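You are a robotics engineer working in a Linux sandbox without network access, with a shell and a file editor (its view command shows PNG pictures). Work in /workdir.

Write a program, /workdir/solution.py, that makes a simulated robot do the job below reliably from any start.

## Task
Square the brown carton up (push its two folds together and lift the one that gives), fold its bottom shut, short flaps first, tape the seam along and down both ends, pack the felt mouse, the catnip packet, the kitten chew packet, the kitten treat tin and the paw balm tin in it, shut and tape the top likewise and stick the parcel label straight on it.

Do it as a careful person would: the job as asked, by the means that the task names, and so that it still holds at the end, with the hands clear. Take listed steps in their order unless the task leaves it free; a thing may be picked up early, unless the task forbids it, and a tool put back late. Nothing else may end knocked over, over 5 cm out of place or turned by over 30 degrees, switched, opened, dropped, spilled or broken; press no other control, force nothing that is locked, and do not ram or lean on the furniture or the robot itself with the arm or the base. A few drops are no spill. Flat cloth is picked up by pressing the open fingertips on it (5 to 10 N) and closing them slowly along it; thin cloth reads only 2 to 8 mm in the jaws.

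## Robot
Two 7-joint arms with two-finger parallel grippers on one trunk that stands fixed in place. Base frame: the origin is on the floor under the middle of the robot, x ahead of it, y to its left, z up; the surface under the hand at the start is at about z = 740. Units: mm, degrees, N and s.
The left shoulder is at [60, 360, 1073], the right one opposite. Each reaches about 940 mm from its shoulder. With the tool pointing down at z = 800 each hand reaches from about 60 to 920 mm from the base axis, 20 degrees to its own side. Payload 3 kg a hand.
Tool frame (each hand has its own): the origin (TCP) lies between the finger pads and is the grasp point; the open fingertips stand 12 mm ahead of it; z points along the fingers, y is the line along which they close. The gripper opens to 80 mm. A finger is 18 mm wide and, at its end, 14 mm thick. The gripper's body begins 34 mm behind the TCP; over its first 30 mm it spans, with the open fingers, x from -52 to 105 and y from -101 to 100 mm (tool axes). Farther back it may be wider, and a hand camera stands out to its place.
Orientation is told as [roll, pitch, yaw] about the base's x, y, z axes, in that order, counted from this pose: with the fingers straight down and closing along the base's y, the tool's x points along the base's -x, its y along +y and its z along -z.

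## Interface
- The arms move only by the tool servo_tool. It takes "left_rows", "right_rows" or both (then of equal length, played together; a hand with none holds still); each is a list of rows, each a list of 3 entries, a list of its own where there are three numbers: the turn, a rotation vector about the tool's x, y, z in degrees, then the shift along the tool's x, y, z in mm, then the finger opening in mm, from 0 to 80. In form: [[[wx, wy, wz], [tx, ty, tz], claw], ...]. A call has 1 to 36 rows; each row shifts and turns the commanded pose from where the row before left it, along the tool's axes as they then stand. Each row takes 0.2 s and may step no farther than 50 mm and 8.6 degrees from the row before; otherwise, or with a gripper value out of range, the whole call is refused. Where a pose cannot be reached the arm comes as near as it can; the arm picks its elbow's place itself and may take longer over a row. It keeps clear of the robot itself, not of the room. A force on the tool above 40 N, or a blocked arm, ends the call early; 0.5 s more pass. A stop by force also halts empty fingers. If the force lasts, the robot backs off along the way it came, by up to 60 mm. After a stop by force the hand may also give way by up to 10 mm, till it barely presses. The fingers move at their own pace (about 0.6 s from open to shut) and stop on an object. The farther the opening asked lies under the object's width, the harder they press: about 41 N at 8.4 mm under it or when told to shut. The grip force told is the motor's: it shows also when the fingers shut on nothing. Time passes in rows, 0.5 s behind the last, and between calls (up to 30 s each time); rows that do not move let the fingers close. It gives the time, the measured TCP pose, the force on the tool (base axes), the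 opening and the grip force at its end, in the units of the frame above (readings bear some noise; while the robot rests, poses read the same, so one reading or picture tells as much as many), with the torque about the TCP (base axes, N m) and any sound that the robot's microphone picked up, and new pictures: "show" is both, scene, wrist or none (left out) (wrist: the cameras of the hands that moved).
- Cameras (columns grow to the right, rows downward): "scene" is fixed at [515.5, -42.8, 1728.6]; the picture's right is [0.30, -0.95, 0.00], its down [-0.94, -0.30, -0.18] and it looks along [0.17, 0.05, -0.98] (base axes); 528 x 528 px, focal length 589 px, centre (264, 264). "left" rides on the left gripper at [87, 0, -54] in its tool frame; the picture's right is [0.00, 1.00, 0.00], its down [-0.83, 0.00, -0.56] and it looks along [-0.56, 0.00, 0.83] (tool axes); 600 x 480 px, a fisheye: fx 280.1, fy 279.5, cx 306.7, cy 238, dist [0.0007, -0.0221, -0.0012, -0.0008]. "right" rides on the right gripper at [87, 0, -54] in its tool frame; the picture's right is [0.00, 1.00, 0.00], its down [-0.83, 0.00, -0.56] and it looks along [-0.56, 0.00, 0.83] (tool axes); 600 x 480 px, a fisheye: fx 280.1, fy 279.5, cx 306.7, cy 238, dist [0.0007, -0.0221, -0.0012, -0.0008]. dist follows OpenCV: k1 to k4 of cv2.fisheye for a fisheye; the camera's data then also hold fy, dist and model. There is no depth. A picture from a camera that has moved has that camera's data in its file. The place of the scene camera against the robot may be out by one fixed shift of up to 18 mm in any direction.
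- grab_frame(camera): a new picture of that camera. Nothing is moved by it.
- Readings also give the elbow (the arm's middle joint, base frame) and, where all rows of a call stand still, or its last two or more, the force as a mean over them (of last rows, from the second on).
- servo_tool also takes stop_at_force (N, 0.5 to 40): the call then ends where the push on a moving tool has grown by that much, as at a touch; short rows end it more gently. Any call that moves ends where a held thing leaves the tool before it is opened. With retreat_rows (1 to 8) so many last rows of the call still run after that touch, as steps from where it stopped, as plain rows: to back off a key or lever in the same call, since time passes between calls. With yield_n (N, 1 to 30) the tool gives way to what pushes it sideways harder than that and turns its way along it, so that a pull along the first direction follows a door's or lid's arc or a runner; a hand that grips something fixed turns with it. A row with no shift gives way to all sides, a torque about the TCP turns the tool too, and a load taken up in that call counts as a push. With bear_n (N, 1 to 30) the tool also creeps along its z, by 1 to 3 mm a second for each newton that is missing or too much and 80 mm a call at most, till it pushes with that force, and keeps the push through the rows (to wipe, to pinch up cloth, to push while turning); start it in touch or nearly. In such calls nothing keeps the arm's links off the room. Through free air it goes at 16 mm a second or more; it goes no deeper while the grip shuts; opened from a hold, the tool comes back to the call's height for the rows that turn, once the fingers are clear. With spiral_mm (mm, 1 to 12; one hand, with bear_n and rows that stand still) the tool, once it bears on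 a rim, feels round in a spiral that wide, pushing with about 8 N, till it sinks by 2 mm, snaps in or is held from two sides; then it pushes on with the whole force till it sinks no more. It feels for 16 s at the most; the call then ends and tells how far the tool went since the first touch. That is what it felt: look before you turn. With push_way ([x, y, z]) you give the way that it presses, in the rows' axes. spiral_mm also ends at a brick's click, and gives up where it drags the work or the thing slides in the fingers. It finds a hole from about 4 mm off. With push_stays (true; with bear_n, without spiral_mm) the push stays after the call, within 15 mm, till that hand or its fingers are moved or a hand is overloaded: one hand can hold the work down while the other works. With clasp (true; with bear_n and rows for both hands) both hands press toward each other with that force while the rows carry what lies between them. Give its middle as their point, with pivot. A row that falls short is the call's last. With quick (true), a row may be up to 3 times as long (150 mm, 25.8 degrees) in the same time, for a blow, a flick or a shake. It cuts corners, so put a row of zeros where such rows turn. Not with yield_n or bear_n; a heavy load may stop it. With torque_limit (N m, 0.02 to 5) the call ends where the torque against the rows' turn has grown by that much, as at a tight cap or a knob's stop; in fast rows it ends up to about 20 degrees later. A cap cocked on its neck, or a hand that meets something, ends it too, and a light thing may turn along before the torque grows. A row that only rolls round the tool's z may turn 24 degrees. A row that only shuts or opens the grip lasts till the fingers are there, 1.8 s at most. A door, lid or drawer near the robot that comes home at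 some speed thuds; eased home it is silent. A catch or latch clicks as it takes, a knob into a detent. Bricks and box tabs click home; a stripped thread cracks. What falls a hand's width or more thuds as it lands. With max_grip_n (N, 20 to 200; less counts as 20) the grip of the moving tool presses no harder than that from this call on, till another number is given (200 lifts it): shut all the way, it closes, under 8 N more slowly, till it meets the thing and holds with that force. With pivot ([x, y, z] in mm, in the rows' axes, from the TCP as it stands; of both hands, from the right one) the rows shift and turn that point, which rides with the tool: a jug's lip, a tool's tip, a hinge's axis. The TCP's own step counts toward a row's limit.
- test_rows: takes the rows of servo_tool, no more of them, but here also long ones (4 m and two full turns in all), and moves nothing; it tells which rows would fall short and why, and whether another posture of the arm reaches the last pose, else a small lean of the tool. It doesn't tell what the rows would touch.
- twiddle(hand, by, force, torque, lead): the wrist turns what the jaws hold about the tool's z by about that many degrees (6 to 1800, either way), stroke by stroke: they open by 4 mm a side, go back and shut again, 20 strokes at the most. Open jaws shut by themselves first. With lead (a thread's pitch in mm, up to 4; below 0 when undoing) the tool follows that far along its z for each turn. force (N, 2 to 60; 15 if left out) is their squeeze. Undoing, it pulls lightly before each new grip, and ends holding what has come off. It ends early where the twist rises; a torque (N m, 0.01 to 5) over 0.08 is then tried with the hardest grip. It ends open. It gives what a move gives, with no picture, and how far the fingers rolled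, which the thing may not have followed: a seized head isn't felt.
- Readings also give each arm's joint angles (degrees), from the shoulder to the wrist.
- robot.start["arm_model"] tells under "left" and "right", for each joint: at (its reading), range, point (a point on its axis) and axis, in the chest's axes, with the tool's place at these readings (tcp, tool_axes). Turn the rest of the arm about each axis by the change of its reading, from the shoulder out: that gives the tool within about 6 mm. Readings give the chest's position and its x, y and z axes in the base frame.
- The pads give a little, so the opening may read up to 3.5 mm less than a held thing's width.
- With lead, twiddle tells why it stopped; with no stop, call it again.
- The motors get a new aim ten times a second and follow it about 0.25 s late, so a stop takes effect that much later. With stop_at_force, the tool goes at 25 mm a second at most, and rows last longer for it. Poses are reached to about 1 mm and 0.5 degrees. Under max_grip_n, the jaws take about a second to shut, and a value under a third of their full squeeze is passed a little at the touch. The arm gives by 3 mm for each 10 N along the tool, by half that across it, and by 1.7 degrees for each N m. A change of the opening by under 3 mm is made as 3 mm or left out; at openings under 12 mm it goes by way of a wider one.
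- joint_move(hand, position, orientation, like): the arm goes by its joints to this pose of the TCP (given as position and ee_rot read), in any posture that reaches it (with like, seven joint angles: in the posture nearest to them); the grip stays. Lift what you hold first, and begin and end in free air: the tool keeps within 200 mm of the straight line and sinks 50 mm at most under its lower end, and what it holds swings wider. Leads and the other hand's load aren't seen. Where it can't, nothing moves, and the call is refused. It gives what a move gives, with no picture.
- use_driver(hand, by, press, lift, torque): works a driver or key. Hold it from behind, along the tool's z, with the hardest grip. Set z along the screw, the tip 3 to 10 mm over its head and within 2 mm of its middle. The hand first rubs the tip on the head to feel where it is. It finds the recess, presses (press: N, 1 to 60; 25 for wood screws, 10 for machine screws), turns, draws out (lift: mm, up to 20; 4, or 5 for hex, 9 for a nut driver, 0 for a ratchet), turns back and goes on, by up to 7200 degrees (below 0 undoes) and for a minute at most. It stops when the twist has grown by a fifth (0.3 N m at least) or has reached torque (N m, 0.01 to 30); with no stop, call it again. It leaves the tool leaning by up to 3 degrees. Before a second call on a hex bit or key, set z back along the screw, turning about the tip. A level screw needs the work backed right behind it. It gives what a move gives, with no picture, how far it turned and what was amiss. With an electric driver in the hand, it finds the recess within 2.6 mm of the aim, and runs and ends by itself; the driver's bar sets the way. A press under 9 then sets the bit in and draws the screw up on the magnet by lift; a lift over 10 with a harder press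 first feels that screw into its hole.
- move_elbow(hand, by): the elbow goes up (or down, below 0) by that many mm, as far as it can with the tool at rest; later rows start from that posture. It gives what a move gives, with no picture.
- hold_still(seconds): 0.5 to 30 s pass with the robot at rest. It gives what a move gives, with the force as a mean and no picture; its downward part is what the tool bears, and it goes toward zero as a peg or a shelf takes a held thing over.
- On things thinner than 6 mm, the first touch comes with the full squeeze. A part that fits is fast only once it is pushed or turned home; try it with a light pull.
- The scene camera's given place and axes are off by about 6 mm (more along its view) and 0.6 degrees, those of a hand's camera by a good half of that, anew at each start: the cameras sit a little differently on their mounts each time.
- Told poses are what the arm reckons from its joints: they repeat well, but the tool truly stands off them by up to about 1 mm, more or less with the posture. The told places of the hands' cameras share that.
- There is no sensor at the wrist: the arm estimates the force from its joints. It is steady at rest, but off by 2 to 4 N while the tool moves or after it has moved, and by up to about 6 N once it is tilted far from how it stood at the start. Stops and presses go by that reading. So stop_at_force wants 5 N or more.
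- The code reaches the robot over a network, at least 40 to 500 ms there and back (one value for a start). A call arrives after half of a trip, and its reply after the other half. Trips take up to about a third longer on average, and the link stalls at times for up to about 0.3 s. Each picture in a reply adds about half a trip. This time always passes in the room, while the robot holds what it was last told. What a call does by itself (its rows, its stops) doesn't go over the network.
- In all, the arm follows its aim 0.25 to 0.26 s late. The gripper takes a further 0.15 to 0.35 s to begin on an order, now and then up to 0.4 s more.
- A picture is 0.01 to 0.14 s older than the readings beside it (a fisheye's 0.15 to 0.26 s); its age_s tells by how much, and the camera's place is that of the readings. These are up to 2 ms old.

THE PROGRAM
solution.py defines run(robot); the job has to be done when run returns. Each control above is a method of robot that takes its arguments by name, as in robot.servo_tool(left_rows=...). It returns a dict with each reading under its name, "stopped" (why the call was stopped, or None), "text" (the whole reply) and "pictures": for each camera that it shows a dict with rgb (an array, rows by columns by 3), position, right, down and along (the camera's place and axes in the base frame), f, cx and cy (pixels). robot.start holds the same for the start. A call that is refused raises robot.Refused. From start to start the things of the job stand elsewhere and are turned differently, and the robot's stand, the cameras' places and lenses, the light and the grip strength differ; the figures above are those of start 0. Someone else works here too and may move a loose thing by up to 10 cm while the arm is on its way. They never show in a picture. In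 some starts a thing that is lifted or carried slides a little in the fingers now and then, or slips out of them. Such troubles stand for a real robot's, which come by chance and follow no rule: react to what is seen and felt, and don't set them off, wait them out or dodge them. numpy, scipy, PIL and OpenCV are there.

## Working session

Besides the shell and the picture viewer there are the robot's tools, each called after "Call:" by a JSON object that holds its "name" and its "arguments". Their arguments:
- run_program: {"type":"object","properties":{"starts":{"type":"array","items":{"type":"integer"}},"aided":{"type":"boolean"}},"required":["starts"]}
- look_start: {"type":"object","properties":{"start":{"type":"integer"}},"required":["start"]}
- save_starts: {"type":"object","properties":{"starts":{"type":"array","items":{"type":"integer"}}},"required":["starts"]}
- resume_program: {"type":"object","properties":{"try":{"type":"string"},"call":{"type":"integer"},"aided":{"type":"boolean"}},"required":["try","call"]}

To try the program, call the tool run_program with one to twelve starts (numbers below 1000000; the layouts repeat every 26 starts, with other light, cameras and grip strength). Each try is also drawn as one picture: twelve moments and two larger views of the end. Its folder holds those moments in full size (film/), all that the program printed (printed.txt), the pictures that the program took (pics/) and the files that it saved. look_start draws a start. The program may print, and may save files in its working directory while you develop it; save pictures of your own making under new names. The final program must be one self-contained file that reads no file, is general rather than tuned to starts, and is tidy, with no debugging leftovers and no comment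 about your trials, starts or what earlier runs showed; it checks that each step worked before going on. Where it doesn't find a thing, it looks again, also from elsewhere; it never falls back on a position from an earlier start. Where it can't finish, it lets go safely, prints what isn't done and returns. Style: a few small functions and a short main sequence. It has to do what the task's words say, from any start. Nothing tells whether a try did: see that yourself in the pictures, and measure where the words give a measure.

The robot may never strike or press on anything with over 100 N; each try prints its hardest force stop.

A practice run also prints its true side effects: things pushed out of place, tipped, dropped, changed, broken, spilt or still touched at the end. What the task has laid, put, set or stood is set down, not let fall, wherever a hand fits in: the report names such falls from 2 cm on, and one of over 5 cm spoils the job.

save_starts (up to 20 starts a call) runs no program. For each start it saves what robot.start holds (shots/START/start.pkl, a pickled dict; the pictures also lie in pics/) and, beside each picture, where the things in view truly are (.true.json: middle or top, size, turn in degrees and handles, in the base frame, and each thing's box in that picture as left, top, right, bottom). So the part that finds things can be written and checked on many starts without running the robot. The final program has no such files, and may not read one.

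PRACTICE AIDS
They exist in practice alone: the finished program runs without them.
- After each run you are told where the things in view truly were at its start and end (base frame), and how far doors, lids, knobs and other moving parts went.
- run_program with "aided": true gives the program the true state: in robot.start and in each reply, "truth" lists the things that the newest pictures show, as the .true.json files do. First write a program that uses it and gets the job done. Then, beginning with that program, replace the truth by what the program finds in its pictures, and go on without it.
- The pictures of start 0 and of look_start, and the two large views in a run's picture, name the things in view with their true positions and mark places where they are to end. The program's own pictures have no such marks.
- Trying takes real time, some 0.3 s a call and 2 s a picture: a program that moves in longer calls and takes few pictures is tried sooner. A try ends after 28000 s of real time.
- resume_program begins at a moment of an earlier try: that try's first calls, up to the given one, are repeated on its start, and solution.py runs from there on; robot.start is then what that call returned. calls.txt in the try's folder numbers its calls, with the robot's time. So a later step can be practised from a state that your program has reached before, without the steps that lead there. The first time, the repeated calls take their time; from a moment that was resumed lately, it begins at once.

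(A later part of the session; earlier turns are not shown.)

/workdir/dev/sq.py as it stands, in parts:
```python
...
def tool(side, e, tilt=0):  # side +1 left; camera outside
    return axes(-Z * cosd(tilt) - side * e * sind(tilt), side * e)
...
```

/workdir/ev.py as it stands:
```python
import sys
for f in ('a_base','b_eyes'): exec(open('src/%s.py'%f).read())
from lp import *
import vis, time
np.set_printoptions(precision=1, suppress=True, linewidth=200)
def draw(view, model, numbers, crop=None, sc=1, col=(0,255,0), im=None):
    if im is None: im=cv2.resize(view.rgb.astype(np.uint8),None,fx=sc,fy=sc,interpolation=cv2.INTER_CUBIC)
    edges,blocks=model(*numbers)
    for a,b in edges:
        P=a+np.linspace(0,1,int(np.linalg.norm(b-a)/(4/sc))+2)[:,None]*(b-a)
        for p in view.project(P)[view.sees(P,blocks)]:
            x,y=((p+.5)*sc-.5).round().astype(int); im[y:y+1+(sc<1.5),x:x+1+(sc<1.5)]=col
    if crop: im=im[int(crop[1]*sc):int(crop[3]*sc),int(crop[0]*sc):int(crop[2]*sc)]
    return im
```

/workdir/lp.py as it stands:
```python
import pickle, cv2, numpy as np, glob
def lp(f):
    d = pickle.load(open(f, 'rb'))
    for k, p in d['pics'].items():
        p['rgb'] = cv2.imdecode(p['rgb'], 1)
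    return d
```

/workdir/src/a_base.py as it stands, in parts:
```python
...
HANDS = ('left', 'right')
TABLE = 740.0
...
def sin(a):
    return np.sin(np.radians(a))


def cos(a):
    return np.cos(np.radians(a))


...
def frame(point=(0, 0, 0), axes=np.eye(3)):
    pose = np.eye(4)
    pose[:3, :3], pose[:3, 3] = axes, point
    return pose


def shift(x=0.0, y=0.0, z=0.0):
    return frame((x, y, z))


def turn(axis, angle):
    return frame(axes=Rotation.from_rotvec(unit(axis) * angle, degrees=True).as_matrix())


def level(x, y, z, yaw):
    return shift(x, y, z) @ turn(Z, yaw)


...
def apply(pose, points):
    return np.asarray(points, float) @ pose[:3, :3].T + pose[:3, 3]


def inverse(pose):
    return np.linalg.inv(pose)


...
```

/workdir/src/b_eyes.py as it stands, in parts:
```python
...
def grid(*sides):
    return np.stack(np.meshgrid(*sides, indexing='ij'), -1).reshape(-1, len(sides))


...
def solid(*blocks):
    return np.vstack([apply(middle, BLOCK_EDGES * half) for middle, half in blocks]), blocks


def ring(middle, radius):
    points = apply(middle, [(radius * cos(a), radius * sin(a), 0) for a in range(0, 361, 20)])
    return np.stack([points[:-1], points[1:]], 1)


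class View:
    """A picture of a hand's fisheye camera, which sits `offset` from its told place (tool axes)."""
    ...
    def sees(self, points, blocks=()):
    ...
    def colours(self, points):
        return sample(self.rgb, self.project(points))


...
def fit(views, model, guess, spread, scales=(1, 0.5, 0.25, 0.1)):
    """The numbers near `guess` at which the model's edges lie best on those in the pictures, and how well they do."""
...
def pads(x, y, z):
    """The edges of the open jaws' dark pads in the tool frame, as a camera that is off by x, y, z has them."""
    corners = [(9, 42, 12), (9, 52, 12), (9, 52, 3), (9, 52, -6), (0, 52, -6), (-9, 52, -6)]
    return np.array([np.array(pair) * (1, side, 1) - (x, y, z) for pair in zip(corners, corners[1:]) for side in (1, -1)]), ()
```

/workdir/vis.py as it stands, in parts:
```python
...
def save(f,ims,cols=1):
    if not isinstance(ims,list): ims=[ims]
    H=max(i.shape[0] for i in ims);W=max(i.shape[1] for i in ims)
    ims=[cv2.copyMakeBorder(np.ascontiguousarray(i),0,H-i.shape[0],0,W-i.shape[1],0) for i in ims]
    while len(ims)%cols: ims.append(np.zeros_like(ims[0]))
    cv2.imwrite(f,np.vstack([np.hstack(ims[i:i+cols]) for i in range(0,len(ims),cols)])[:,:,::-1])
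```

View /workdir/v/a.png

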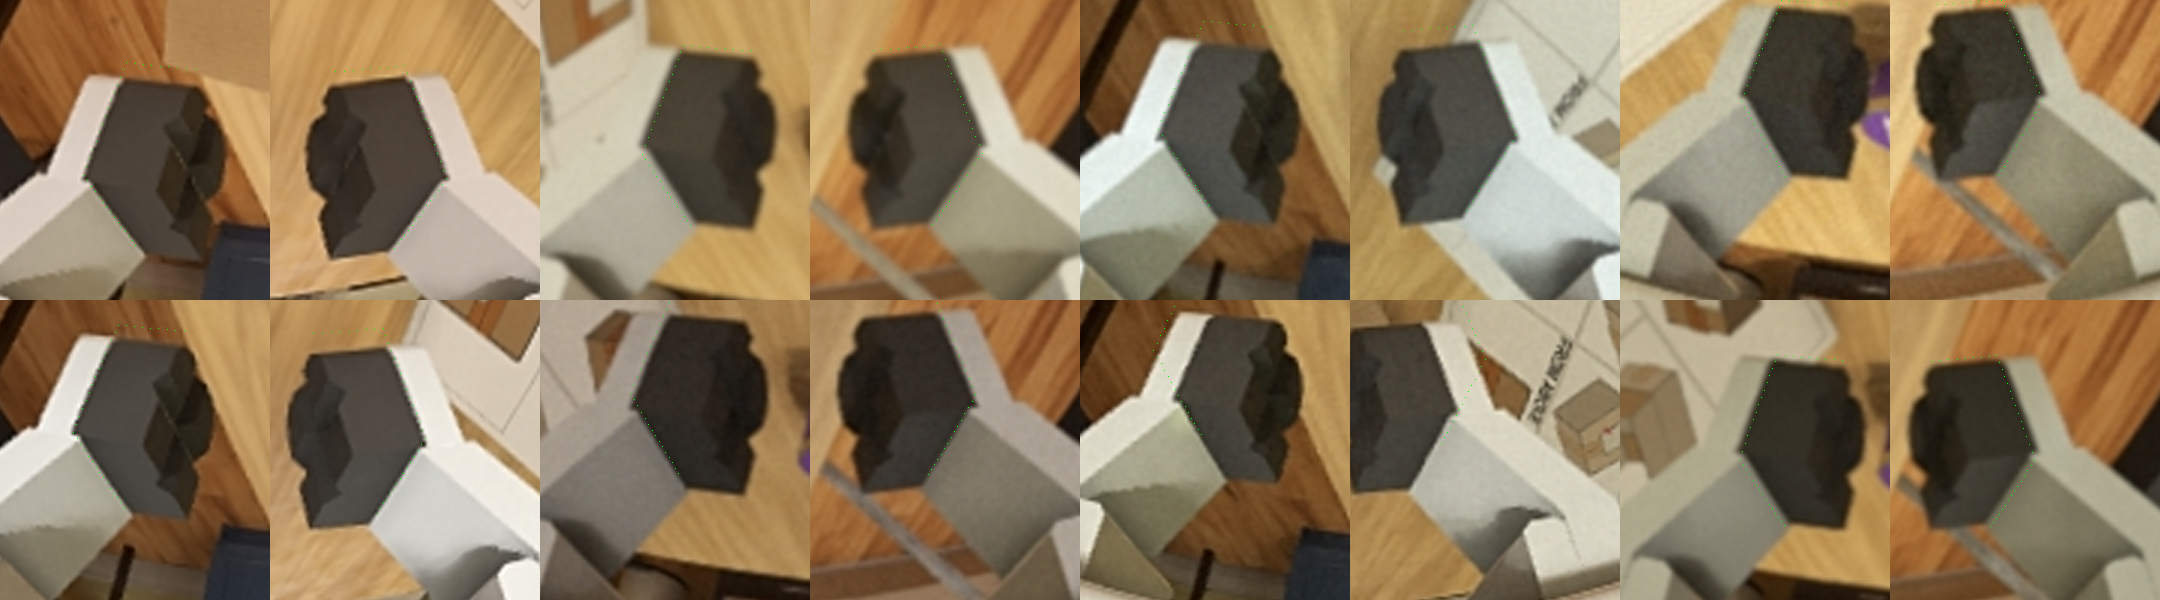

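```bash
cd /workdir && cat > e2.py <<'EOF'
exec(open('ev.py').read())
def blk(e): return (level(*e['centre'], e['yaw']), np.array(e['size'])/2+1e-3)
base_ep=edge_profiles
def multi(pairs, model, numbers, spread, reach=60):
    r=[base_ep([v],m,numbers,spread,reach) for v,m in pairs]
    return np.vstack([a for a,b in r]),np.vstack([b for a,b in r])
def pads(x, y, z):
    corners = [(6, 43, 11.5), (6, 52, 11.5), (6, 52, 4), (6, 52, -3.5), (-3, 52, -3.5), (-11, 52, -3.5)]
    return np.array([np.array(pair) * (1, side, 1) - (x, y, z) for pair in zip(corners, corners[1:]) for side in (1, -1)]), ()
ims=[];R=[]
for s in range(27,39):
    D=[lp(f) for f in sorted(glob.glob('runs/069_start%d/v*.pkl'%s))]
    T={}
    for d in D: T.update(d['truth'])
    V=[View(d['pics']['left'],d['poses']['left']) for d in D]
    edge_profiles=multi
    def padm(v): return lambda *n:(apply(v.tool,pads(*n)[0]),())
    n0,q0=fit([(v,padm(v)) for v in V],None,(0,0,0),(5,5,5))
    B=[blk(T[k]) for k in ('catnip packet','kitten chew packet','parcel label')]
    E,_=solid(*B)
    E=np.vstack([E]+[ring(shift(*T[k]['centre'][:2],T[k]['foot_top_z'][1]),T[k]['size'][0]/2+.5) for k in ('kitten treat tin','paw balm tin')])
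    def mk(v,rot):
        cam=v.tool@shift(87,0,-54)
        def m(*n):
            M=cam@inverse(frame(n[:3],Rotation.from_rotvec(n[3:6] if rot else (0,0,0),degrees=True).as_matrix()))@inverse(cam)
            return np.vstack([apply(M,E)]+([apply(M@v.tool,pads(0,0,0)[0])] if rot==2 else [])),[(M@a,b) for a,b in B]
        return m
    n1,q1=fit([(v,mk(v,0)) for v in V],None,n0,(3,3,3))
    n2,q2=fit([(v,mk(v,1)) for v in V],None,(*n1,0,0,0),(3,3,3,.5,.5,.5))
    print(s,n0,'%.2f'%q0,n1-n0,'%.2f'%q1,n2[:3]-n0,n2[3:],'%.2f'%q2); R.append([*n0,*(n1-n0),*(n2[:3]-n0)])
    if s in(30,38): ims+=[draw(v,mk(v,0),n0,None,1) for v in V]
vis.save('v/a.png',ims,3); print(np.mean(R,0),np.std(R,0))
EOF
time python3 e2.py
```

```text
27 [0.8 0.4 5.8] 0.43 [-1.9  2.1 -0.2] 0.29 [-2.   2.  -0.1] [-0.1 -0.1 -0. ] 0.29
28 [-1.4  0.9  1.6] 0.45 [-1.   1.4  0.4] 0.30 [-0.8  0.8  0.6] [-0.2 -0.1  0.2] 0.31
29 [-1.2  2.6  1.4] 0.46 [-1.1 -0.6  0.4] 0.31 [-1.  -0.8  0.5] [ 0.1 -0.  -0.1] 0.32
30 [ 4.   4.8 -7.6] 0.40 [-0.8 -0.7  2.1] 0.31 [-0.9 -0.9  2.1] [-0.1  0.  -0.1] 0.32
31 [-0.1  2.4 -0.8] 0.44 [-2.5  0.5  2.2] 0.30 [-0.9  1.3  2.3] [ 0.1 -0.3 -0.2] 0.32
32 [ 3.1  0.5 -0. ] 0.44 [-1.3 -0.1  0.9] 0.29 [-1.1 -0.5  1.1] [-0.1 -0.1 -0.4] 0.30
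33 [ 2.   2.7 -3.4] 0.42 [-2.4 -1.4  1.7] 0.25 [-2.2 -1.1  2.7] [ 0.  -0.2 -0.2] 0.25
34 [0.1 1.1 0.2] 0.45 [-2.7  0.1  0.4] 0.28 [-2.2  0.5  1.5] [ 0.  -0.1 -0.1] 0.29
35 [-3.8  1.8  0.7] 0.45 [-1.4  0.7  1.5] 0.28 [-1.4  0.6  2.2] [-0.1 -0.1 -0. ] 0.28
36 [ 1.  -2.1  1.8] 0.46 [-0.5 -0.2  0.6] 0.28 [-0.7 -0.1  1. ] [ 0.  -0.   0.3] 0.29
37 [ 1.6  0.2 -0.8] 0.42 [-1.9  0.   0.3] 0.28 [-1.8 -0.2  0.8] [-0.1 -0.2  0.1] 0.28
38 [-5.1  2.4 -3. ] 0.40 [-1.3  1.7  1. ] 0.29 [-1.2  0.7  1.6] [-0.3 -0.  -0.2] 0.30
[ 0.1  1.5 -0.3 -1.6  0.3  0.9 -1.3  0.2  1.4] [2.5 1.7 3.2 0.7 1.  0.8 0.5 0.9 0.8]
real	0m4.846s
user	0m6.216s
sys	0m0.118s
```

View /workdir/v/a.png

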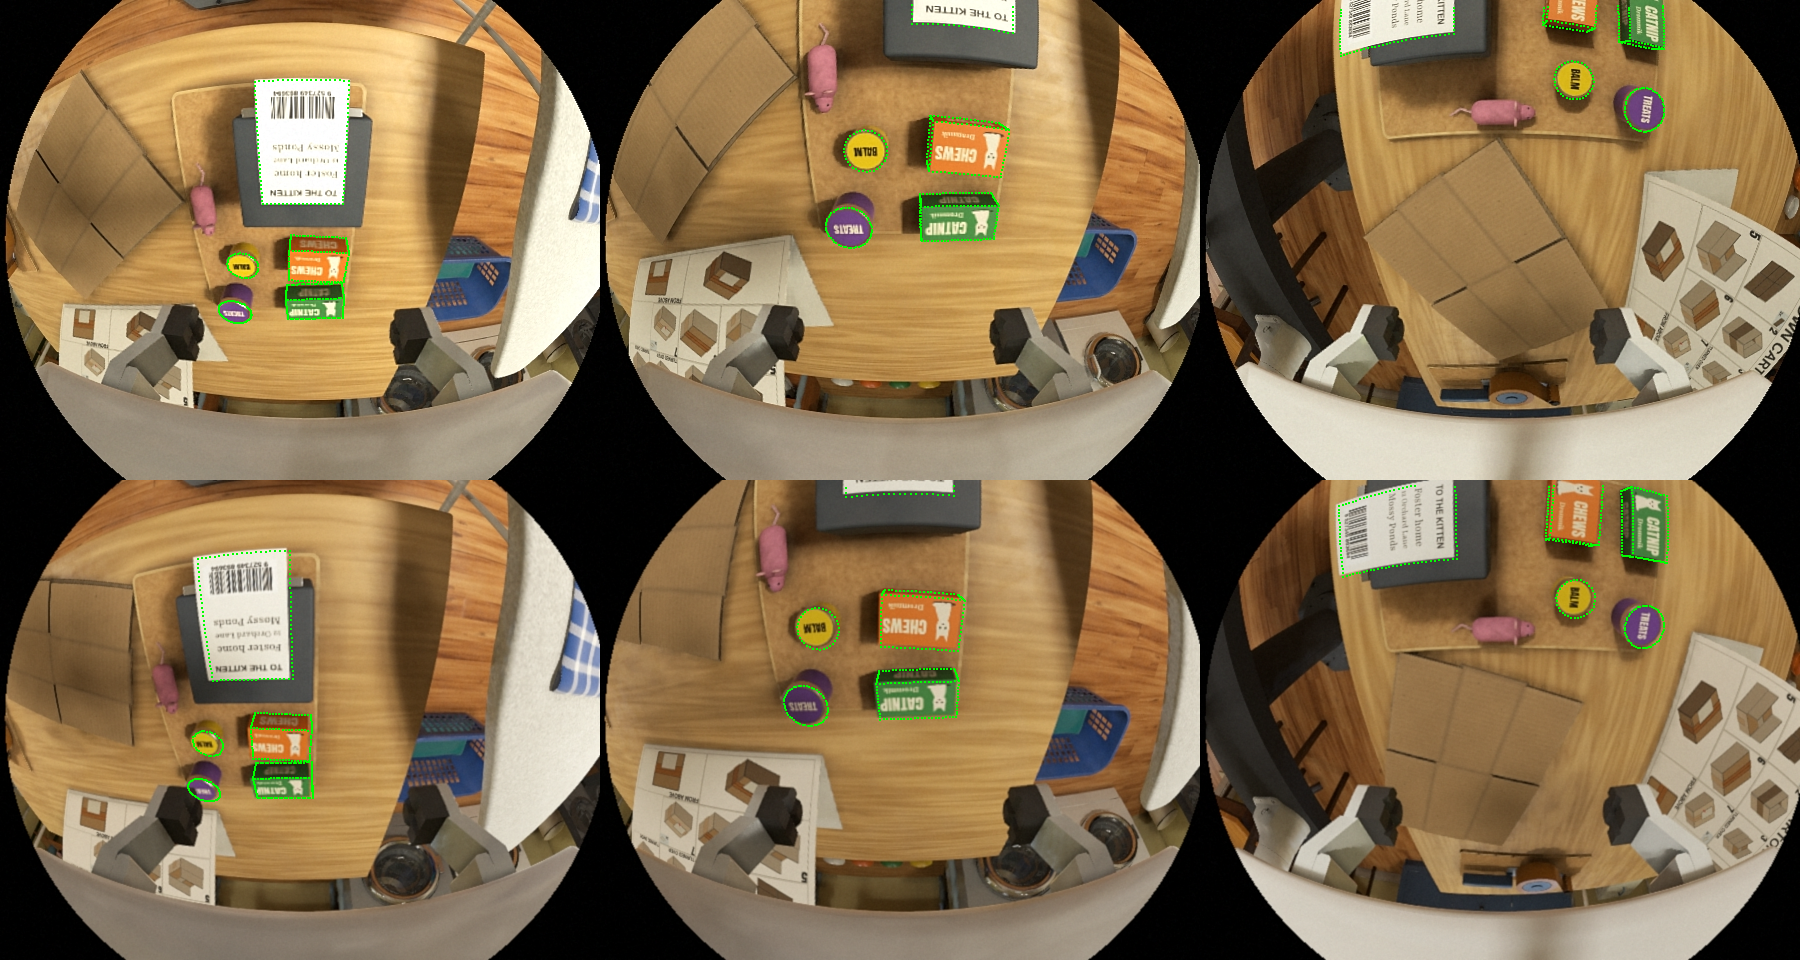

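```bash
cd /workdir && python3 - <<'EOF'
s=open('src/b_eyes.py').read()
s=s.replace("[(9, 42, 12), (9, 52, 12), (9, 52, 3), (9, 52, -6), (0, 52, -6), (-9, 52, -6)]","[(9, 40.5, 8.6), (9, 49, 8.6), (9, 49, 1.5), (9, 49, -5.6), (0.5, 49, -5.6), (-7, 49, -5.6)]")
s+='''def carton_model(box, skew, upper=(0, 0, 0, 0), lower=0):
    """Walls and flaps. The flaps come in the order near, far, right, left, and their angles count inward."""
    left = shift(85 * sin(skew), 85 * cos(skew))
    walls = (shift(-110) @ turn(Z, -90 - skew), shift(110) @ turn(Z, 90 - skew), inverse(left), left @ turn(Z, 180))
    blocks = []
    for wall, half, high, angle in zip(walls, (85, 85, 110, 110), (41.5, 41.5, 45.5, 45.5), upper):
        middle = box @ wall @ shift(0, -CARD / 2, -DEEP / 2)
        blocks.append((middle, (half, CARD / 2, high)))
        for end, bend in ((1, angle), (-1, 180 - lower)):
            blocks.append((middle @ shift(z=end * high) @ turn(X, -bend) @ shift(z=FLAP / 2), (half - 2.5, CARD / 2, FLAP / 2)))
    return solid(*blocks)


def on_side(x, y, yaw, skew):
    """The frame of the carton that lies on a long wall, whose middle is at x, y."""
    return level(x, y, TABLE + CARD, yaw) @ frame(axes=np.column_stack([-Y, Z, -X])) @ shift(85 * sin(skew), 85 * cos(skew), DEEP / 2)


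def on_end_wall(x, y, yaw):
    return level(x, y, TABLE + 110 + CARD, yaw) @ turn(Y, -90)


'''
open('src/b_eyes.py','w').write(s)
EOF
cat >> ev.py <<'EOF'
CARD, FLAP, HALF_L, HALF_W, DEEP = 3.6, 86.5, 111.8, 86.8, 91.0
def calib(V):
    r=[fit([v],lambda *n:(apply(v.tool,pads(*n)[0]),()),(0,0,0),(5,5,5)) for v in V]
    return max(r,key=lambda a:a[1])[0]
EOF
cat > e3.py <<'EOF'
exec(open('ev.py').read())
ims=[]
def flat(x,y,yaw,skew): return carton_model(on_side(x,y,yaw,skew),skew)
for s in range(27,39):
    D=[lp(f) for f in sorted(glob.glob('runs/069_start%d/v*.pkl'%s))]
    T={}
    for d in D: T.update(d['truth'])
    off={h:calib([View(d['pics'][h],d['poses'][h]) for d in D]) for h in HANDS}
    V=[View(D[2]['pics'][h],D[2]['poses'][h],off[h]) for h in HANDS]
    c=T['brown carton']; t=np.array([*c['centre'][:2],c['yaw']+90,88])
    t0=time.time()
    R=sorted([fit(V,flat,(*g,88),(22,22,7,.5),(1,.4)) for g in grid((640,690,740),(-80,-30,20),(-18,0,18,34))],key=lambda r:-r[1])
    n,q=fit(V,flat,R[0][0],(5,5,2,.5))
    print(s,n-t,'%.2f'%q,'%.1fs'%(time.time()-t0),[(int(np.linalg.norm(r[0]-t)),round(r[1],2)) for r in R[:8]])
    if s in(29,31,38): ims+=[draw(v,flat,n,(100,0,520,380),1.5) for v in V]
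vis.save('v/a.png',ims,3)
EOF
time python3 e3.py 2>&1 | sed 's/np.float64//g'
```

```text
27 [-0.5  0.2 -0.1 -0.8] 0.19 4.0s [(1, (0.19)), (0, (0.18)), (0, (0.17)), (86, (0.14)), (86, (0.14)), (87, (0.12)), (72, (0.07)), (92, (0.07))]
28 [-3.8  1.2  0.6  0.2] 0.18 4.8s [(3, (0.18)), (3, (0.17)), (3, (0.17)), (3, (0.16)), (3, (0.16)), (88, (0.1)), (88, (0.1)), (79, (0.07))]
29 [ 2.9 -3.3  0.3 -0.3] 0.19 4.3s [(4, (0.2)), (4, (0.19)), (3, (0.19)), (3, (0.19)), (4, (0.18)), (3, (0.18)), (4, (0.18)), (3, (0.17))]
30 [-1.5 -2.  -0.4 -0.6] 0.21 4.9s [(2, (0.21)), (3, (0.2)), (2, (0.19)), (3, (0.18)), (86, (0.12)), (86, (0.12)), (86, (0.12)), (86, (0.12))]
31 [ 1.   0.9 -0.4 -0.4] 0.19 3.7s [(1, (0.19)), (1, (0.18)), (1, (0.18)), (2, (0.18)), (1, (0.18)), (1, (0.18)), (1, (0.18)), (1, (0.17))]
32 [-1.7 -0.  -0.2 -0.9] 0.19 4.9s [(1, (0.19)), (1, (0.19)), (1, (0.19)), (0, (0.18)), (1, (0.18)), (0, (0.17)), (1, (0.16)), (87, (0.13))]
33 [ 3.5  1.2  0.3 -0.3] 0.18 3.8s [(3, (0.18)), (3, (0.18)), (4, (0.17)), (3, (0.17)), (4, (0.16)), (4, (0.16)), (3, (0.15)), (87, (0.12))]
34 [0.5 0.3 0.4 0.4] 0.21 4.8s [(0, (0.21)), (0, (0.19)), (2, (0.12)), (86, (0.12)), (60, (0.07)), (67, (0.06)), (121, (0.06)), (192, (0.05))]
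35 [ 1.8  3.9  0.6 -0.3] 0.16 4.6s [(4, (0.15)), (4, (0.15)), (4, (0.14)), (5, (0.13)), (87, (0.1)), (87, (0.09)), (63, (0.07)), (67, (0.07))]
36 [ 3.2 -0.8 -0.3 -0.6] 0.20 5.4s [(2, (0.2)), (3, (0.2)), (2, (0.19)), (3, (0.18)), (3, (0.16)), (89, (0.12)), (89, (0.12)), (89, (0.12))]
37 [ 2.3  0.7 -0.4 -0.3] 0.18 4.4s [(2, (0.18)), (2, (0.18)), (3, (0.17)), (2, (0.17)), (2, (0.17)), (2, (0.17)), (2, (0.17)), (3, (0.16))]
38 [-1.2 -1.6 -0.4 -0.8] 0.19 5.2s [(2, (0.18)), (2, (0.18)), (2, (0.17)), (86, (0.12)), (87, (0.12)), (87, (0.11)), (86, (0.1)), (50, (0.08))]
real	0m58.450s
user	1m39.552s
sys	0m0.917s
```

View /workdir/v/a.png

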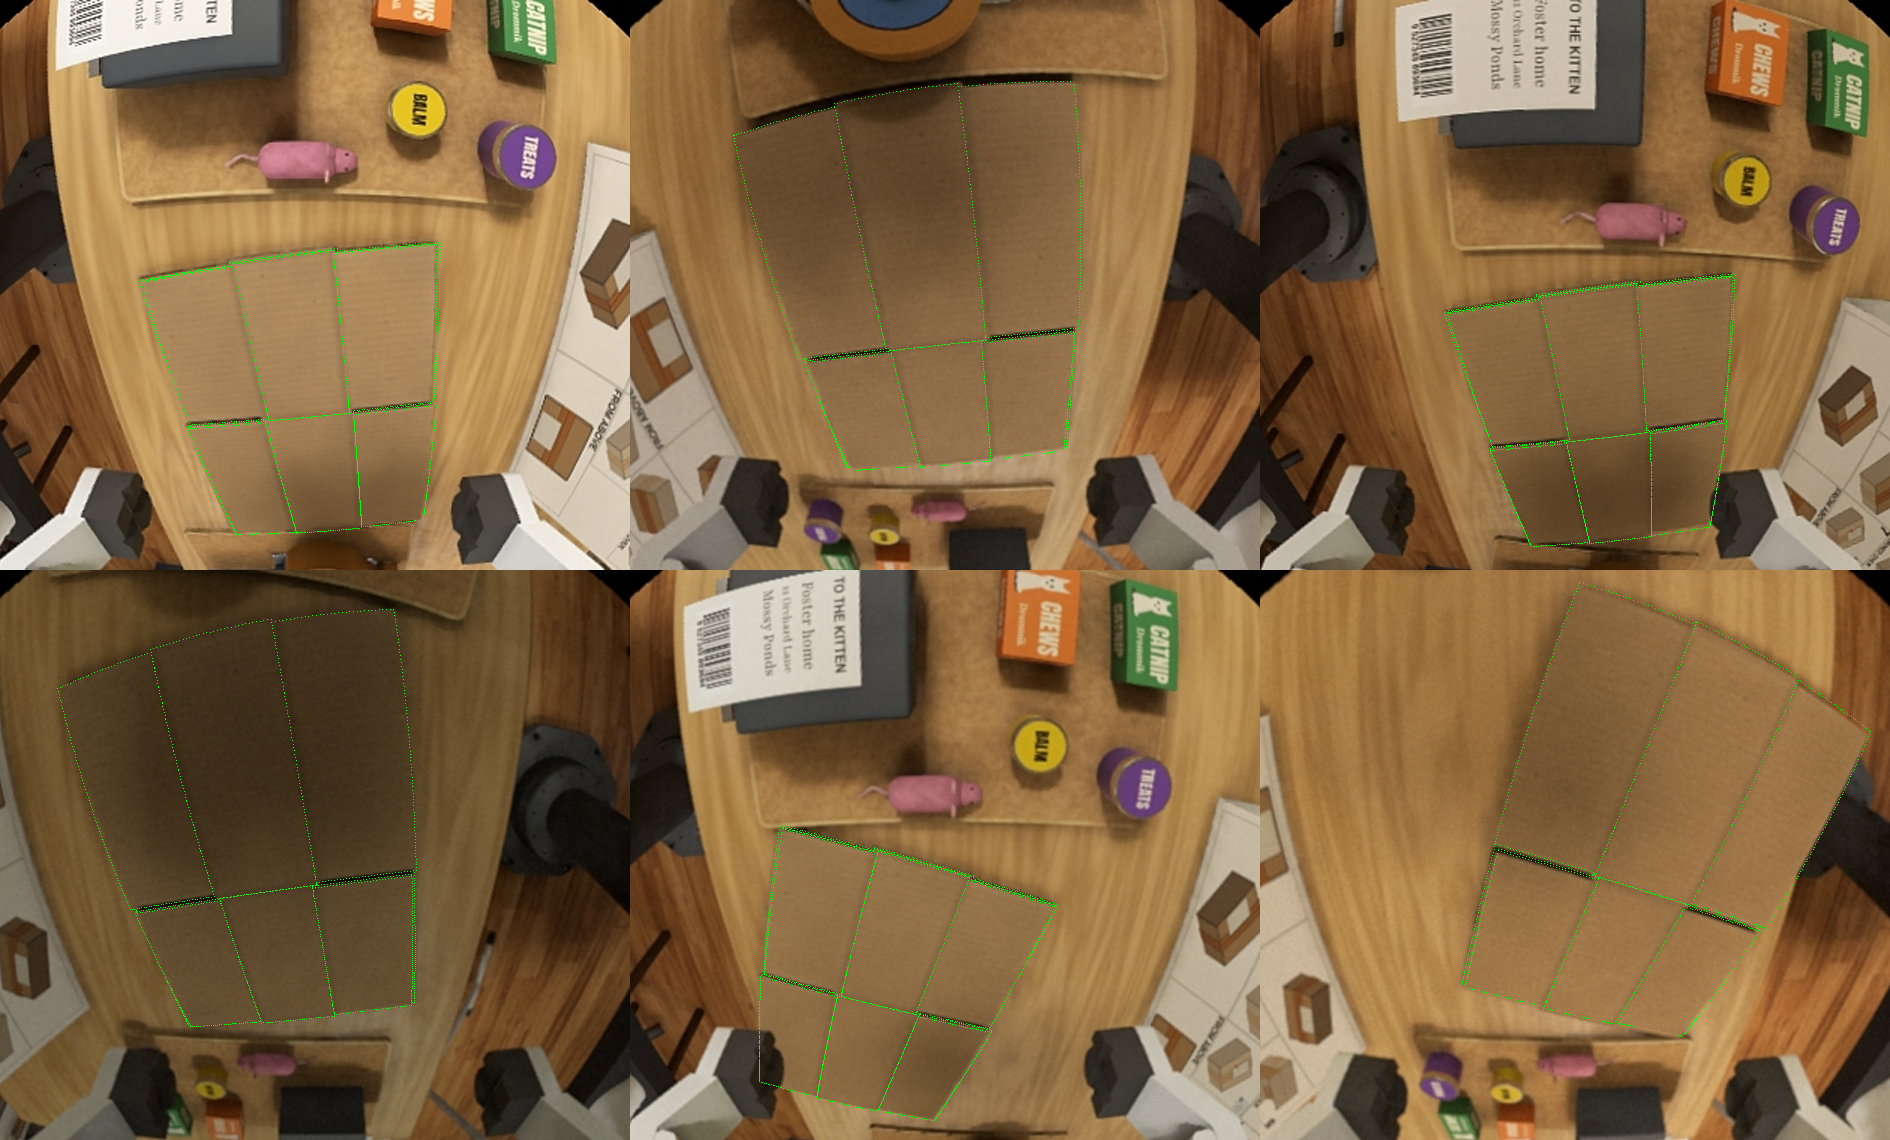

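```bash
cd /workdir
cat >> ev.py <<'EOF'
def tbox(T):
    """true x, y, yaw, skew, rim, flaps of a standing carton"""
    c=T['brown carton']; yaw=(c['yaw']+90)%180-90; F=level(*c['centre'],yaw)
    W={k.split()[2]:apply(inverse(F),e['centre']) for k,e in T.items() if k.endswith('wall')}
    if 'back' in W: sk=np.degrees(np.arcsin(W['back'][0]/170)); 
    elif W: w=next(iter(W.values())); sk=np.degrees(np.arcsin((w[0]-np.sign(w[0])*111.8)/85))
    else: sk=0
    mid=apply(F,(85*sin(sk),85*cos(sk)+1.8,0))
    return np.array([*mid[:2],yaw,sk]),c['centre'][2]+45.5
def tflaps(T):
    return {''.join(w[0] for w in k.split()[2:4]):int(e['now']) for k,e in T.items() if k.endswith('flap') and 'now' in e}
EOF
cat > e4.py <<'EOF'
exec(open('ev.py').read())
ims=[]
d=lp('runs/047_start104/v003_box.pkl'); off={'left':calib([View(d['pics']['left'],d['poses']['left'])])}
d=lp('runs/043_start104/v001_flat.pkl'); off['right']=calib([View(d['pics']['right'],d['poses']['right'])]); print(off)
G={1:(0,0,0,-30),2:(63,0,0,-30),3:(63,63,0,-30),6:(63,63,44,-30),7:(90,90,90,-30),8:(90,90,90,90)}
rng=np.random.default_rng(1)
for run in ('047','059'):
  for k,g in G.items():
    d=lp(glob.glob('runs/%s_start104/v%03d*.pkl'%(run,k))[0]); h=list(d['pics'])[0]
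    v=View(d['pics'][h],d['poses'][h],off[h]); t,rim=tbox(d['truth'])
    R=916.5 if rim>870 else 832.5
    def m(x,y,yaw,skew,*fl): return carton_model(level(x,y,R,yaw),skew,fl,0 if R>870 else 90)
    E=[]
    for i in range(5):
        n,q=fit([v],m,(*(t+rng.normal(size=4)*(8,8,3,2)),*g),(10,10,4,3,6,6,6,6)); E.append([*(n[:4]-t),q*100])
    print(run,k,t,rim,n[4:],tflaps(d['truth']),'\n    ',*np.array(E))
    if run=='047': ims.append(draw(v,m,n,(30,0,570,400),1.2))
vis.save('v/a.png',ims,3)
EOF
time python3 e4.py 2>&1 | sed 's/np.float64//g'
```

```text
{'left': array([-1.1, -0.2,  1. ]), 'right': array([-5.9, -1. ,  7.1])}
047 1 [ 579.6 -117.8  -15.    10.9] 916.5 [ -1.2  -1.2  -2.  -29.7] {'lb': 0, 'fb': 0, 'bb': -29, 'rb': 0, 'lt': 0} 
     [-0.1  0.9  0.1  0.5 18. ] [-0.1  0.6  0.   0.6 17.8] [-0.1  1.5  0.1  0.8 18. ] [-0.3  1.4  0.   0.7 18.4] [-0.2  0.4 -0.1  0.1 18. ]
047 2 [ 579.5 -115.1  -19.     2.3] 916.5 [ 55.8  -1.3  -1.8 -30.7] {'rb': 0, 'fb': -1, 'bb': -29, 'lb': 55, 'rt': 0} 
     [-1.3  0.1  0.5  0.3 20. ] [-1.5  0.1  0.2  0.  18.9] [-1.3 -0.3  0.3  0.  19.7] [-1.5 -0.3  0.5  0.2 19.9] [-1.2  0.1  0.2  0.1 19.9]
047 3 [ 578.6 -117.2  -19.     2.4] 916.5 [ 55.   55.8  -2.7 -29.8] {'bb': -29, 'fb': -1, 'lb': 55, 'rb': 56, 'bt': 0} 
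     [-0.3  0.2 -0.3 -0.3 24.1] [-0.2  0.1 -0.3 -0.1 24.3] [-0.3  0.1 -0.3 -0.3 24.2] [-0.2  0.  -0.3 -0.1 24. ] [-0.2  0.2 -0.3 -0.  23.8]
047 6 [ 575.5 -120.1  -19.     2.3] 916.5 [ 64.1  65.7  36.9 -29.3] {'fb': 37, 'rb': 83, 'bb': -29, 'lb': 88, 'ft': 2} 
     [-0.3 -0.2 -0.9 -0.2 21.4] [-0.1 -0.2 -0.6 -0.3 21.5] [-0.4 -0.3 -0.5 -0.  21. ] [-0.5 -0.4 -0.9  0.1 21.1] [-0.  -0.2 -0.5  0.1 21. ]
047 7 [ 577.  -116.9  -19.     2. ] 916.5 [ 89.7  89.4  87.2 -29.6] {'rb': 89, 'fb': 90, 'rt': 0, 'bb': -29, 'lb': 89, 'ft': 0} 
     [-0.4 -0.6  0.3  0.3 26.7] [-0.4 -0.5  0.3  0.3 26.8] [-0.4 -0.7  0.4  0.5 27. ] [-0.4 -0.3  0.4  0.3 26.5] [-0.4 -0.7  0.3  0.3 26.9]
047 8 [ 576.  -118.5  -18.     2.3] 916.5 [87.  88.2 88.7 94.3] {'lb': 89, 'fb': 89, 'bb': 89, 'rb': 89, 'lt': 0, 'ft': 1} 
     [ 0.8  3.4  0.3  0.5 18.5] [10.6  0.3 -0.7 -3.5 15.3] [ 0.7  2.8  0.3  0.5 17.6] [ 0.9  3.5  0.3  0.4 18.7] [ 0.7  2.5  0.4  0.5 17.2]
059 1 [ 598.  -132.   -17.    -2.4] 832.5 [ -1.2  -1.2  -2.4 -29.3] {'rt': 0, 'bt': -29, 'ft': -1, 'lt': 0, 'rb': 89} 
     [ 0.6  0.5  0.   0.5 18.6] [ 0.3  0.8 -0.   0.1 18.9] [ 0.1  0.5  0.   0.3 20.1] [ 0.3  0.4  0.   0.3 19.8] [ 0.3  0.4 -0.1  0.1 19.6]
059 2 [ 597.4 -134.9  -16.    -1.8] 832.5 [ 55.7  -2.   -1.5 -30.1] {'ft': -1, 'bt': -29, 'lt': 0, 'rt': 55} 
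     [-0.8  0.2 -0.4 -0.5 23. ] [-0.9  0.2 -0.4 -0.5 23.6] [-0.9  0.2 -0.4 -0.7 23.1] [-0.8  0.3 -0.3 -0.4 22.5] [-0.7  0.2 -0.4 -0.5 22.4]
059 3 [ 598.5 -132.6  -16.    -2.4] 832.5 [ 55.6  55.6  -2.2 -29.9] {'bt': -29, 'rt': 55, 'ft': -1, 'lt': 56, 'rb': 89} 
     [ 0.2  0.5  0.   0.4 23.2] [ 0.2  0.7  0.2  0.5 22.8] [ 0.1  0.6  0.1  0.4 23.3] [-0.   0.7  0.   0.4 23.6] [ 0.1  0.6  0.1  0.4 23.1]
059 6 [ 599.1 -133.8  -16.    -2. ] 832.5 [ 61.9  63.7  37.6 -29.6] {'ft': 38, 'lt': 88, 'bt': -29, 'rt': 83, 'fb': 90, 'lb': 89} 
     [-1.1 -0.9 -0.4  0.5 23.3] [-0.9 -1.  -0.4 -0.1 23.9] [-1.1 -0.9 -0.4  0.4 23.8] [-0.7 -1.7 -0.5 -0.3 22.6] [-0.9 -1.1 -0.4 -0.2 23.8]
059 7 [ 599.  -132.5  -15.    -1.7] 832.5 [ 89.6  88.7  85.9 -29.1] {'lt': 89, 'ft': 90, 'lb': 89, 'fb': 90, 'bt': -29, 'rt': 89} 
     [-0.4 -0.6 -0.7 -0.5 28.7] [-0.3 -0.7 -0.6 -0.5 29.8] [-0.6 -0.9 -0.6 -0.4 30.1] [-0.4 -0.6 -0.6 -0.7 30. ] [-1.1 -0.3 -0.8 -0.9 30.2]
059 8 [ 598.5 -134.2  -15.    -2.8] 832.5 [90.3 89.7 87.4 92.4] {'rt': 89, 'bt': 90, 'ft': 90, 'rb': 89, 'fb': 90, 'lt': 89} 
     [-0.1  2.8  0.5  0.9 28.1] [-0.5  2.7  0.5  1.3 27.4] [-0.6  2.3  0.6  1.4 28. ] [-0.5  1.8  0.7  1.2 27. ] [-0.9  2.3  0.7  1.1 27.9]
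real	0m8.804s
user	0m15.679s
sys	0m0.238s
```

View /workdir/v/a.png

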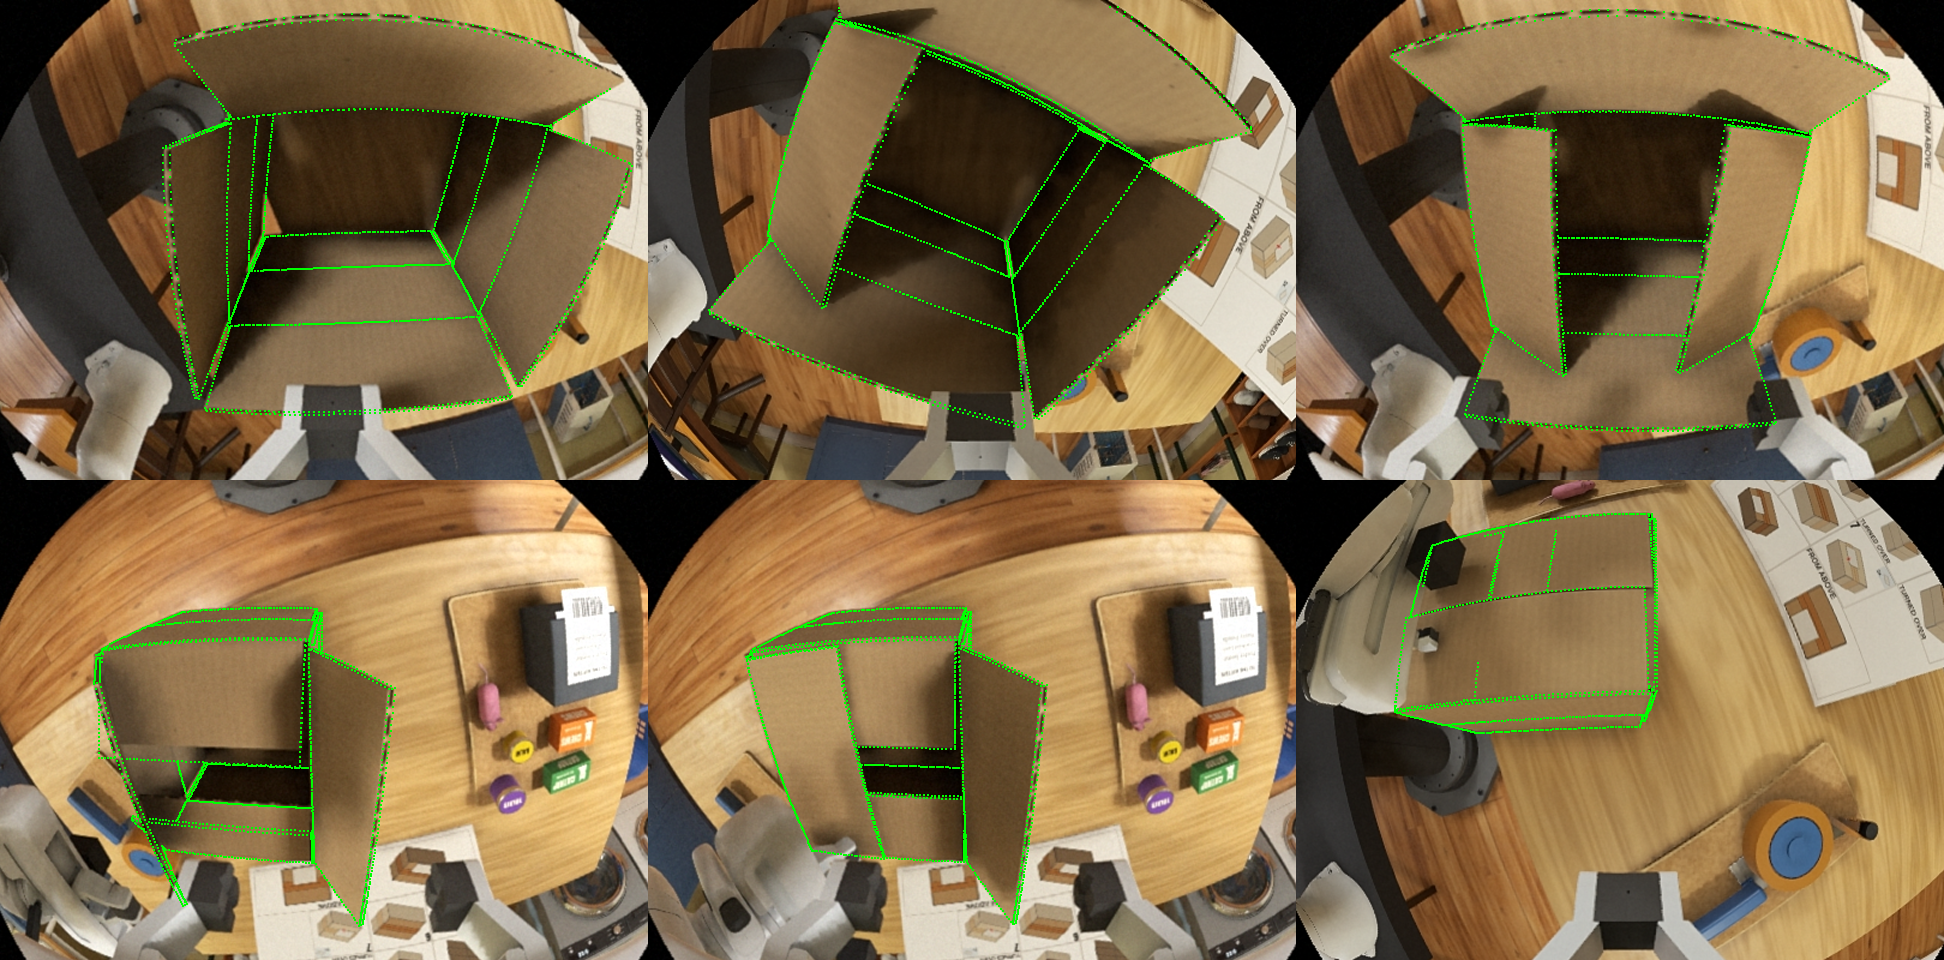

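```bash
cd /workdir
cat > e5.py <<'EOF'
exec(open('ev.py').read())
np.set_printoptions(precision=2)
S={}
def chroma(c):
    l=np.log(c+8); return np.stack([l[...,0]-l[...,1],l[...,2]-l[...,1],l.mean(-1)],-1)
ims=[]
for s in range(27,39):
    D=[lp(f) for f in sorted(glob.glob('runs/069_start%d/v*.pkl'%s))]
    T={}
    for d in D: T.update(d['truth'])
    off={h:calib([View(d['pics'][h],d['poses'][h]) for d in D]) for h in HANDS}
    for h,k,names in (('left',1,('catnip packet','kitten chew packet','kitten treat tin','paw balm tin','felt mouse')),('left',0,('parcel label',)),('right',0,('hub','handle','roll'))):
        v=View(D[k]['pics'][h],D[k]['poses'][h],off[h])
        P=grid(np.arange(500,900,4.),np.arange(-150,150,4.)+(250 if h=='left' else -400),(745,)); P=P[v.sees(P)]
        ref=np.median(chroma(v.colours(P)),0); S.setdefault('ref',[]).append(ref)
        g=T['blue tape gun']; gun=level(*g['centre'], g['yaw']) @ shift(141.5, -50.5)
        for n in names:
            if n in T:
                e=T[n]; P=apply(level(*e['centre'][:2],e['foot_top_z'][1],e['yaw']),grid(np.linspace(-.33,.33,12)*e['size'][0],np.linspace(-.36,.36,12)*e['size'][1],(0,)))
            else: P=apply(gun@{'hub':shift(-105,58,26),'handle':shift(-235,33.5,15),'roll':shift(-105,11,24)}[n],grid(np.linspace(-10,10,5),np.linspace(-4,4,5),(0,)))
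            S.setdefault(n,[]).append(np.median(chroma(v.colours(P)),0)-ref)
        if h=='right' and s<30:
            m=lambda:(np.vstack([ring(gun@shift(-105,58,24),55),ring(gun@shift(-105,58,26),37),ring(gun@shift(0,0,26),12),solid((gun@shift(-235,33.5),(60,10,15)))[0]]),[(gun@shift(-235,33.5),(60,10,15))])
            ims.append(draw(v,m,(),(170,0,440,300),2.4))
for n,a in S.items(): print(n,np.median(a,0),np.min(a,0),np.max(a,0))
vis.save('v/a.png',ims,3)
EOF
time python3 e5.py 2>&1 | sed 's/np.float64//g'
```

```text
ref [ 0.26 -0.49  4.81] [ 0.16 -0.56  4.17] [ 0.32 -0.36  4.94]
catnip packet [-0.43  0.14  0.25] [-0.45  0.04  0.12] [-0.37  0.16  0.33]
kitten chew packet [ 0.11 -0.03  0.19] [ 0.06 -0.09  0.13] [0.13 0.05 0.29]
kitten treat tin [ 0.15  1.   -0.13] [ 0.12  0.82 -0.48] [ 0.19  1.07 -0.02]
paw balm tin [-0.1  -1.08 -0.05] [-0.11 -1.14 -0.17] [-0.05 -0.95 -0.02]
felt mouse [0.18 0.52 0.13] [0.17 0.47 0.08] [0.23 0.53 0.17]
parcel label [-0.22  0.42  0.62] [-0.25  0.37  0.49] [-0.19  0.48  0.67]
hub [-0.7   0.8  -0.19] [-0.75  0.77 -0.32] [-0.65  0.82 -0.15]
handle [-0.64  0.78 -0.13] [-0.68  0.68 -0.25] [-0.47  0.82  0.08]
roll [ 0.17 -0.5  -0.18] [ 0.15 -0.56 -0.31] [ 0.19 -0.39 -0.11]
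real	0m3.845s
user	0m2.319s
sys	0m0.351s
```

View /workdir/v/a.png

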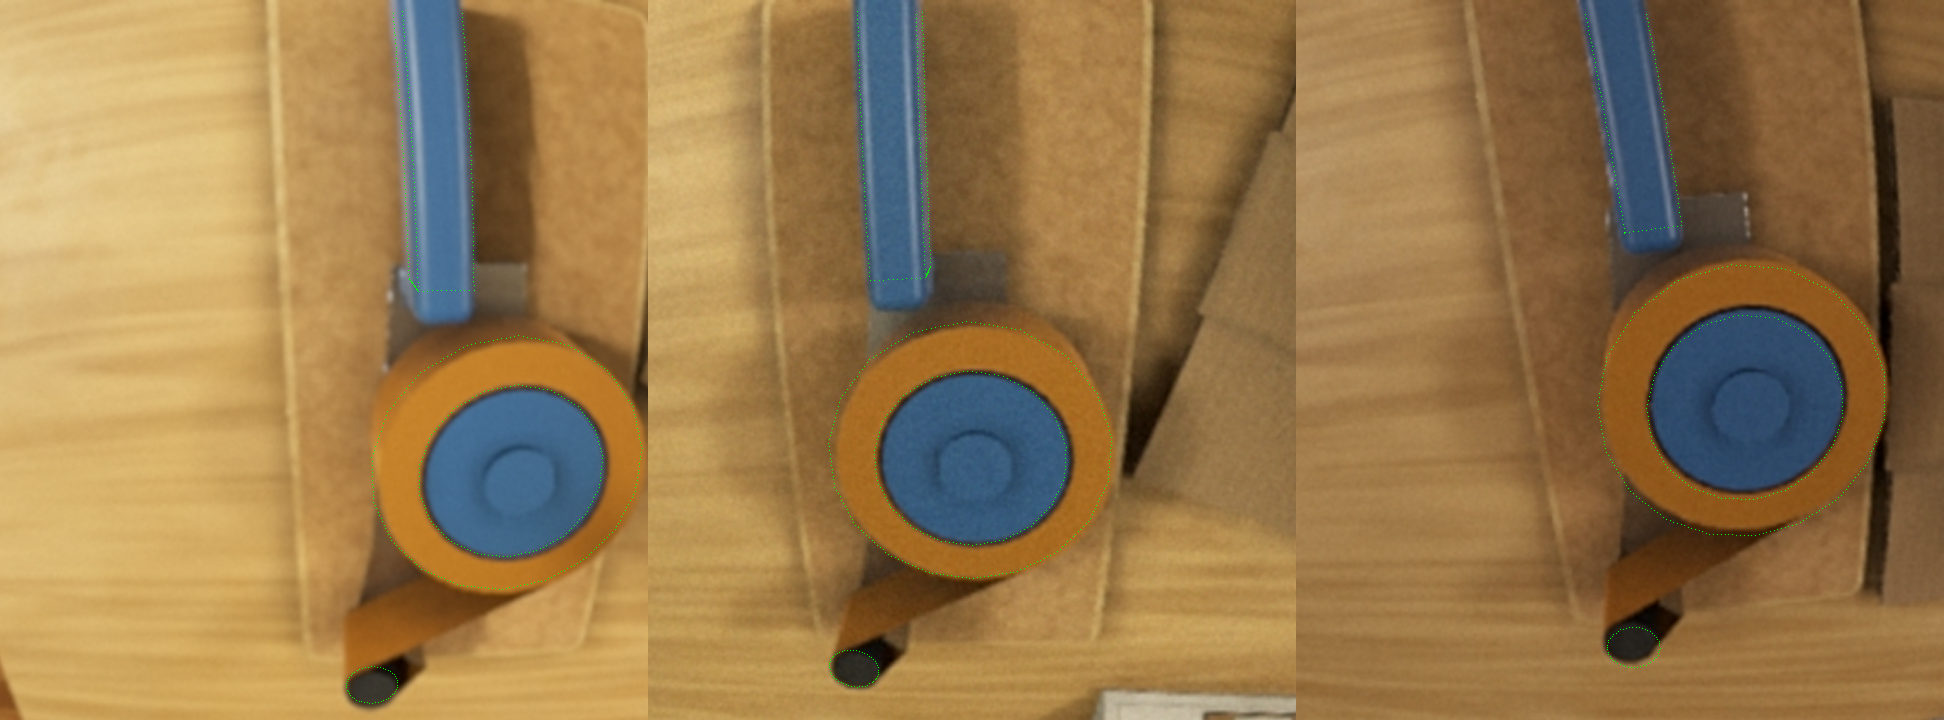

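```bash
cd /workdir && cat > e6.py <<'EOF'
exec(open('ev.py').read())
def chroma(c):
    l=np.log(c+8); return np.stack([l[...,0]-l[...,1],l[...,2]-l[...,1]],-1)
im=np.zeros((700,700,3),np.uint8)
for s in range(27,39):
    D=[lp(f) for f in sorted(glob.glob('runs/069_start%d/v*.pkl'%s))]
    for h,k in (('left',1),('right',0)):
        v=View(D[k]['pics'][h],D[k]['poses'][h])
        P=grid(np.arange(480,900,3.),np.arange(-220,220,3.)+(250 if h=='left' else -400),(770,)); P=P[v.sees(P)]
        c=v.colours(P[:30000]); t=chroma(c); t-=np.median(t,0)
        for (a,b),col in zip(t,c): im[int(np.clip(350-b*250,0,699)),int(np.clip(350+a*250,0,699))]=col
for a in np.arange(-1,1.1,.5): cv2.putText(im,'%.1f'%a,(int(340+a*250),695),0,.4,(255,255,255)); cv2.putText(im,'%.1f'%a,(0,int(354-a*250)),0,.4,(255,255,255))
vis.save('v/a.png',im)
EOF
python3 e6.py
```

```text
(no output)
```

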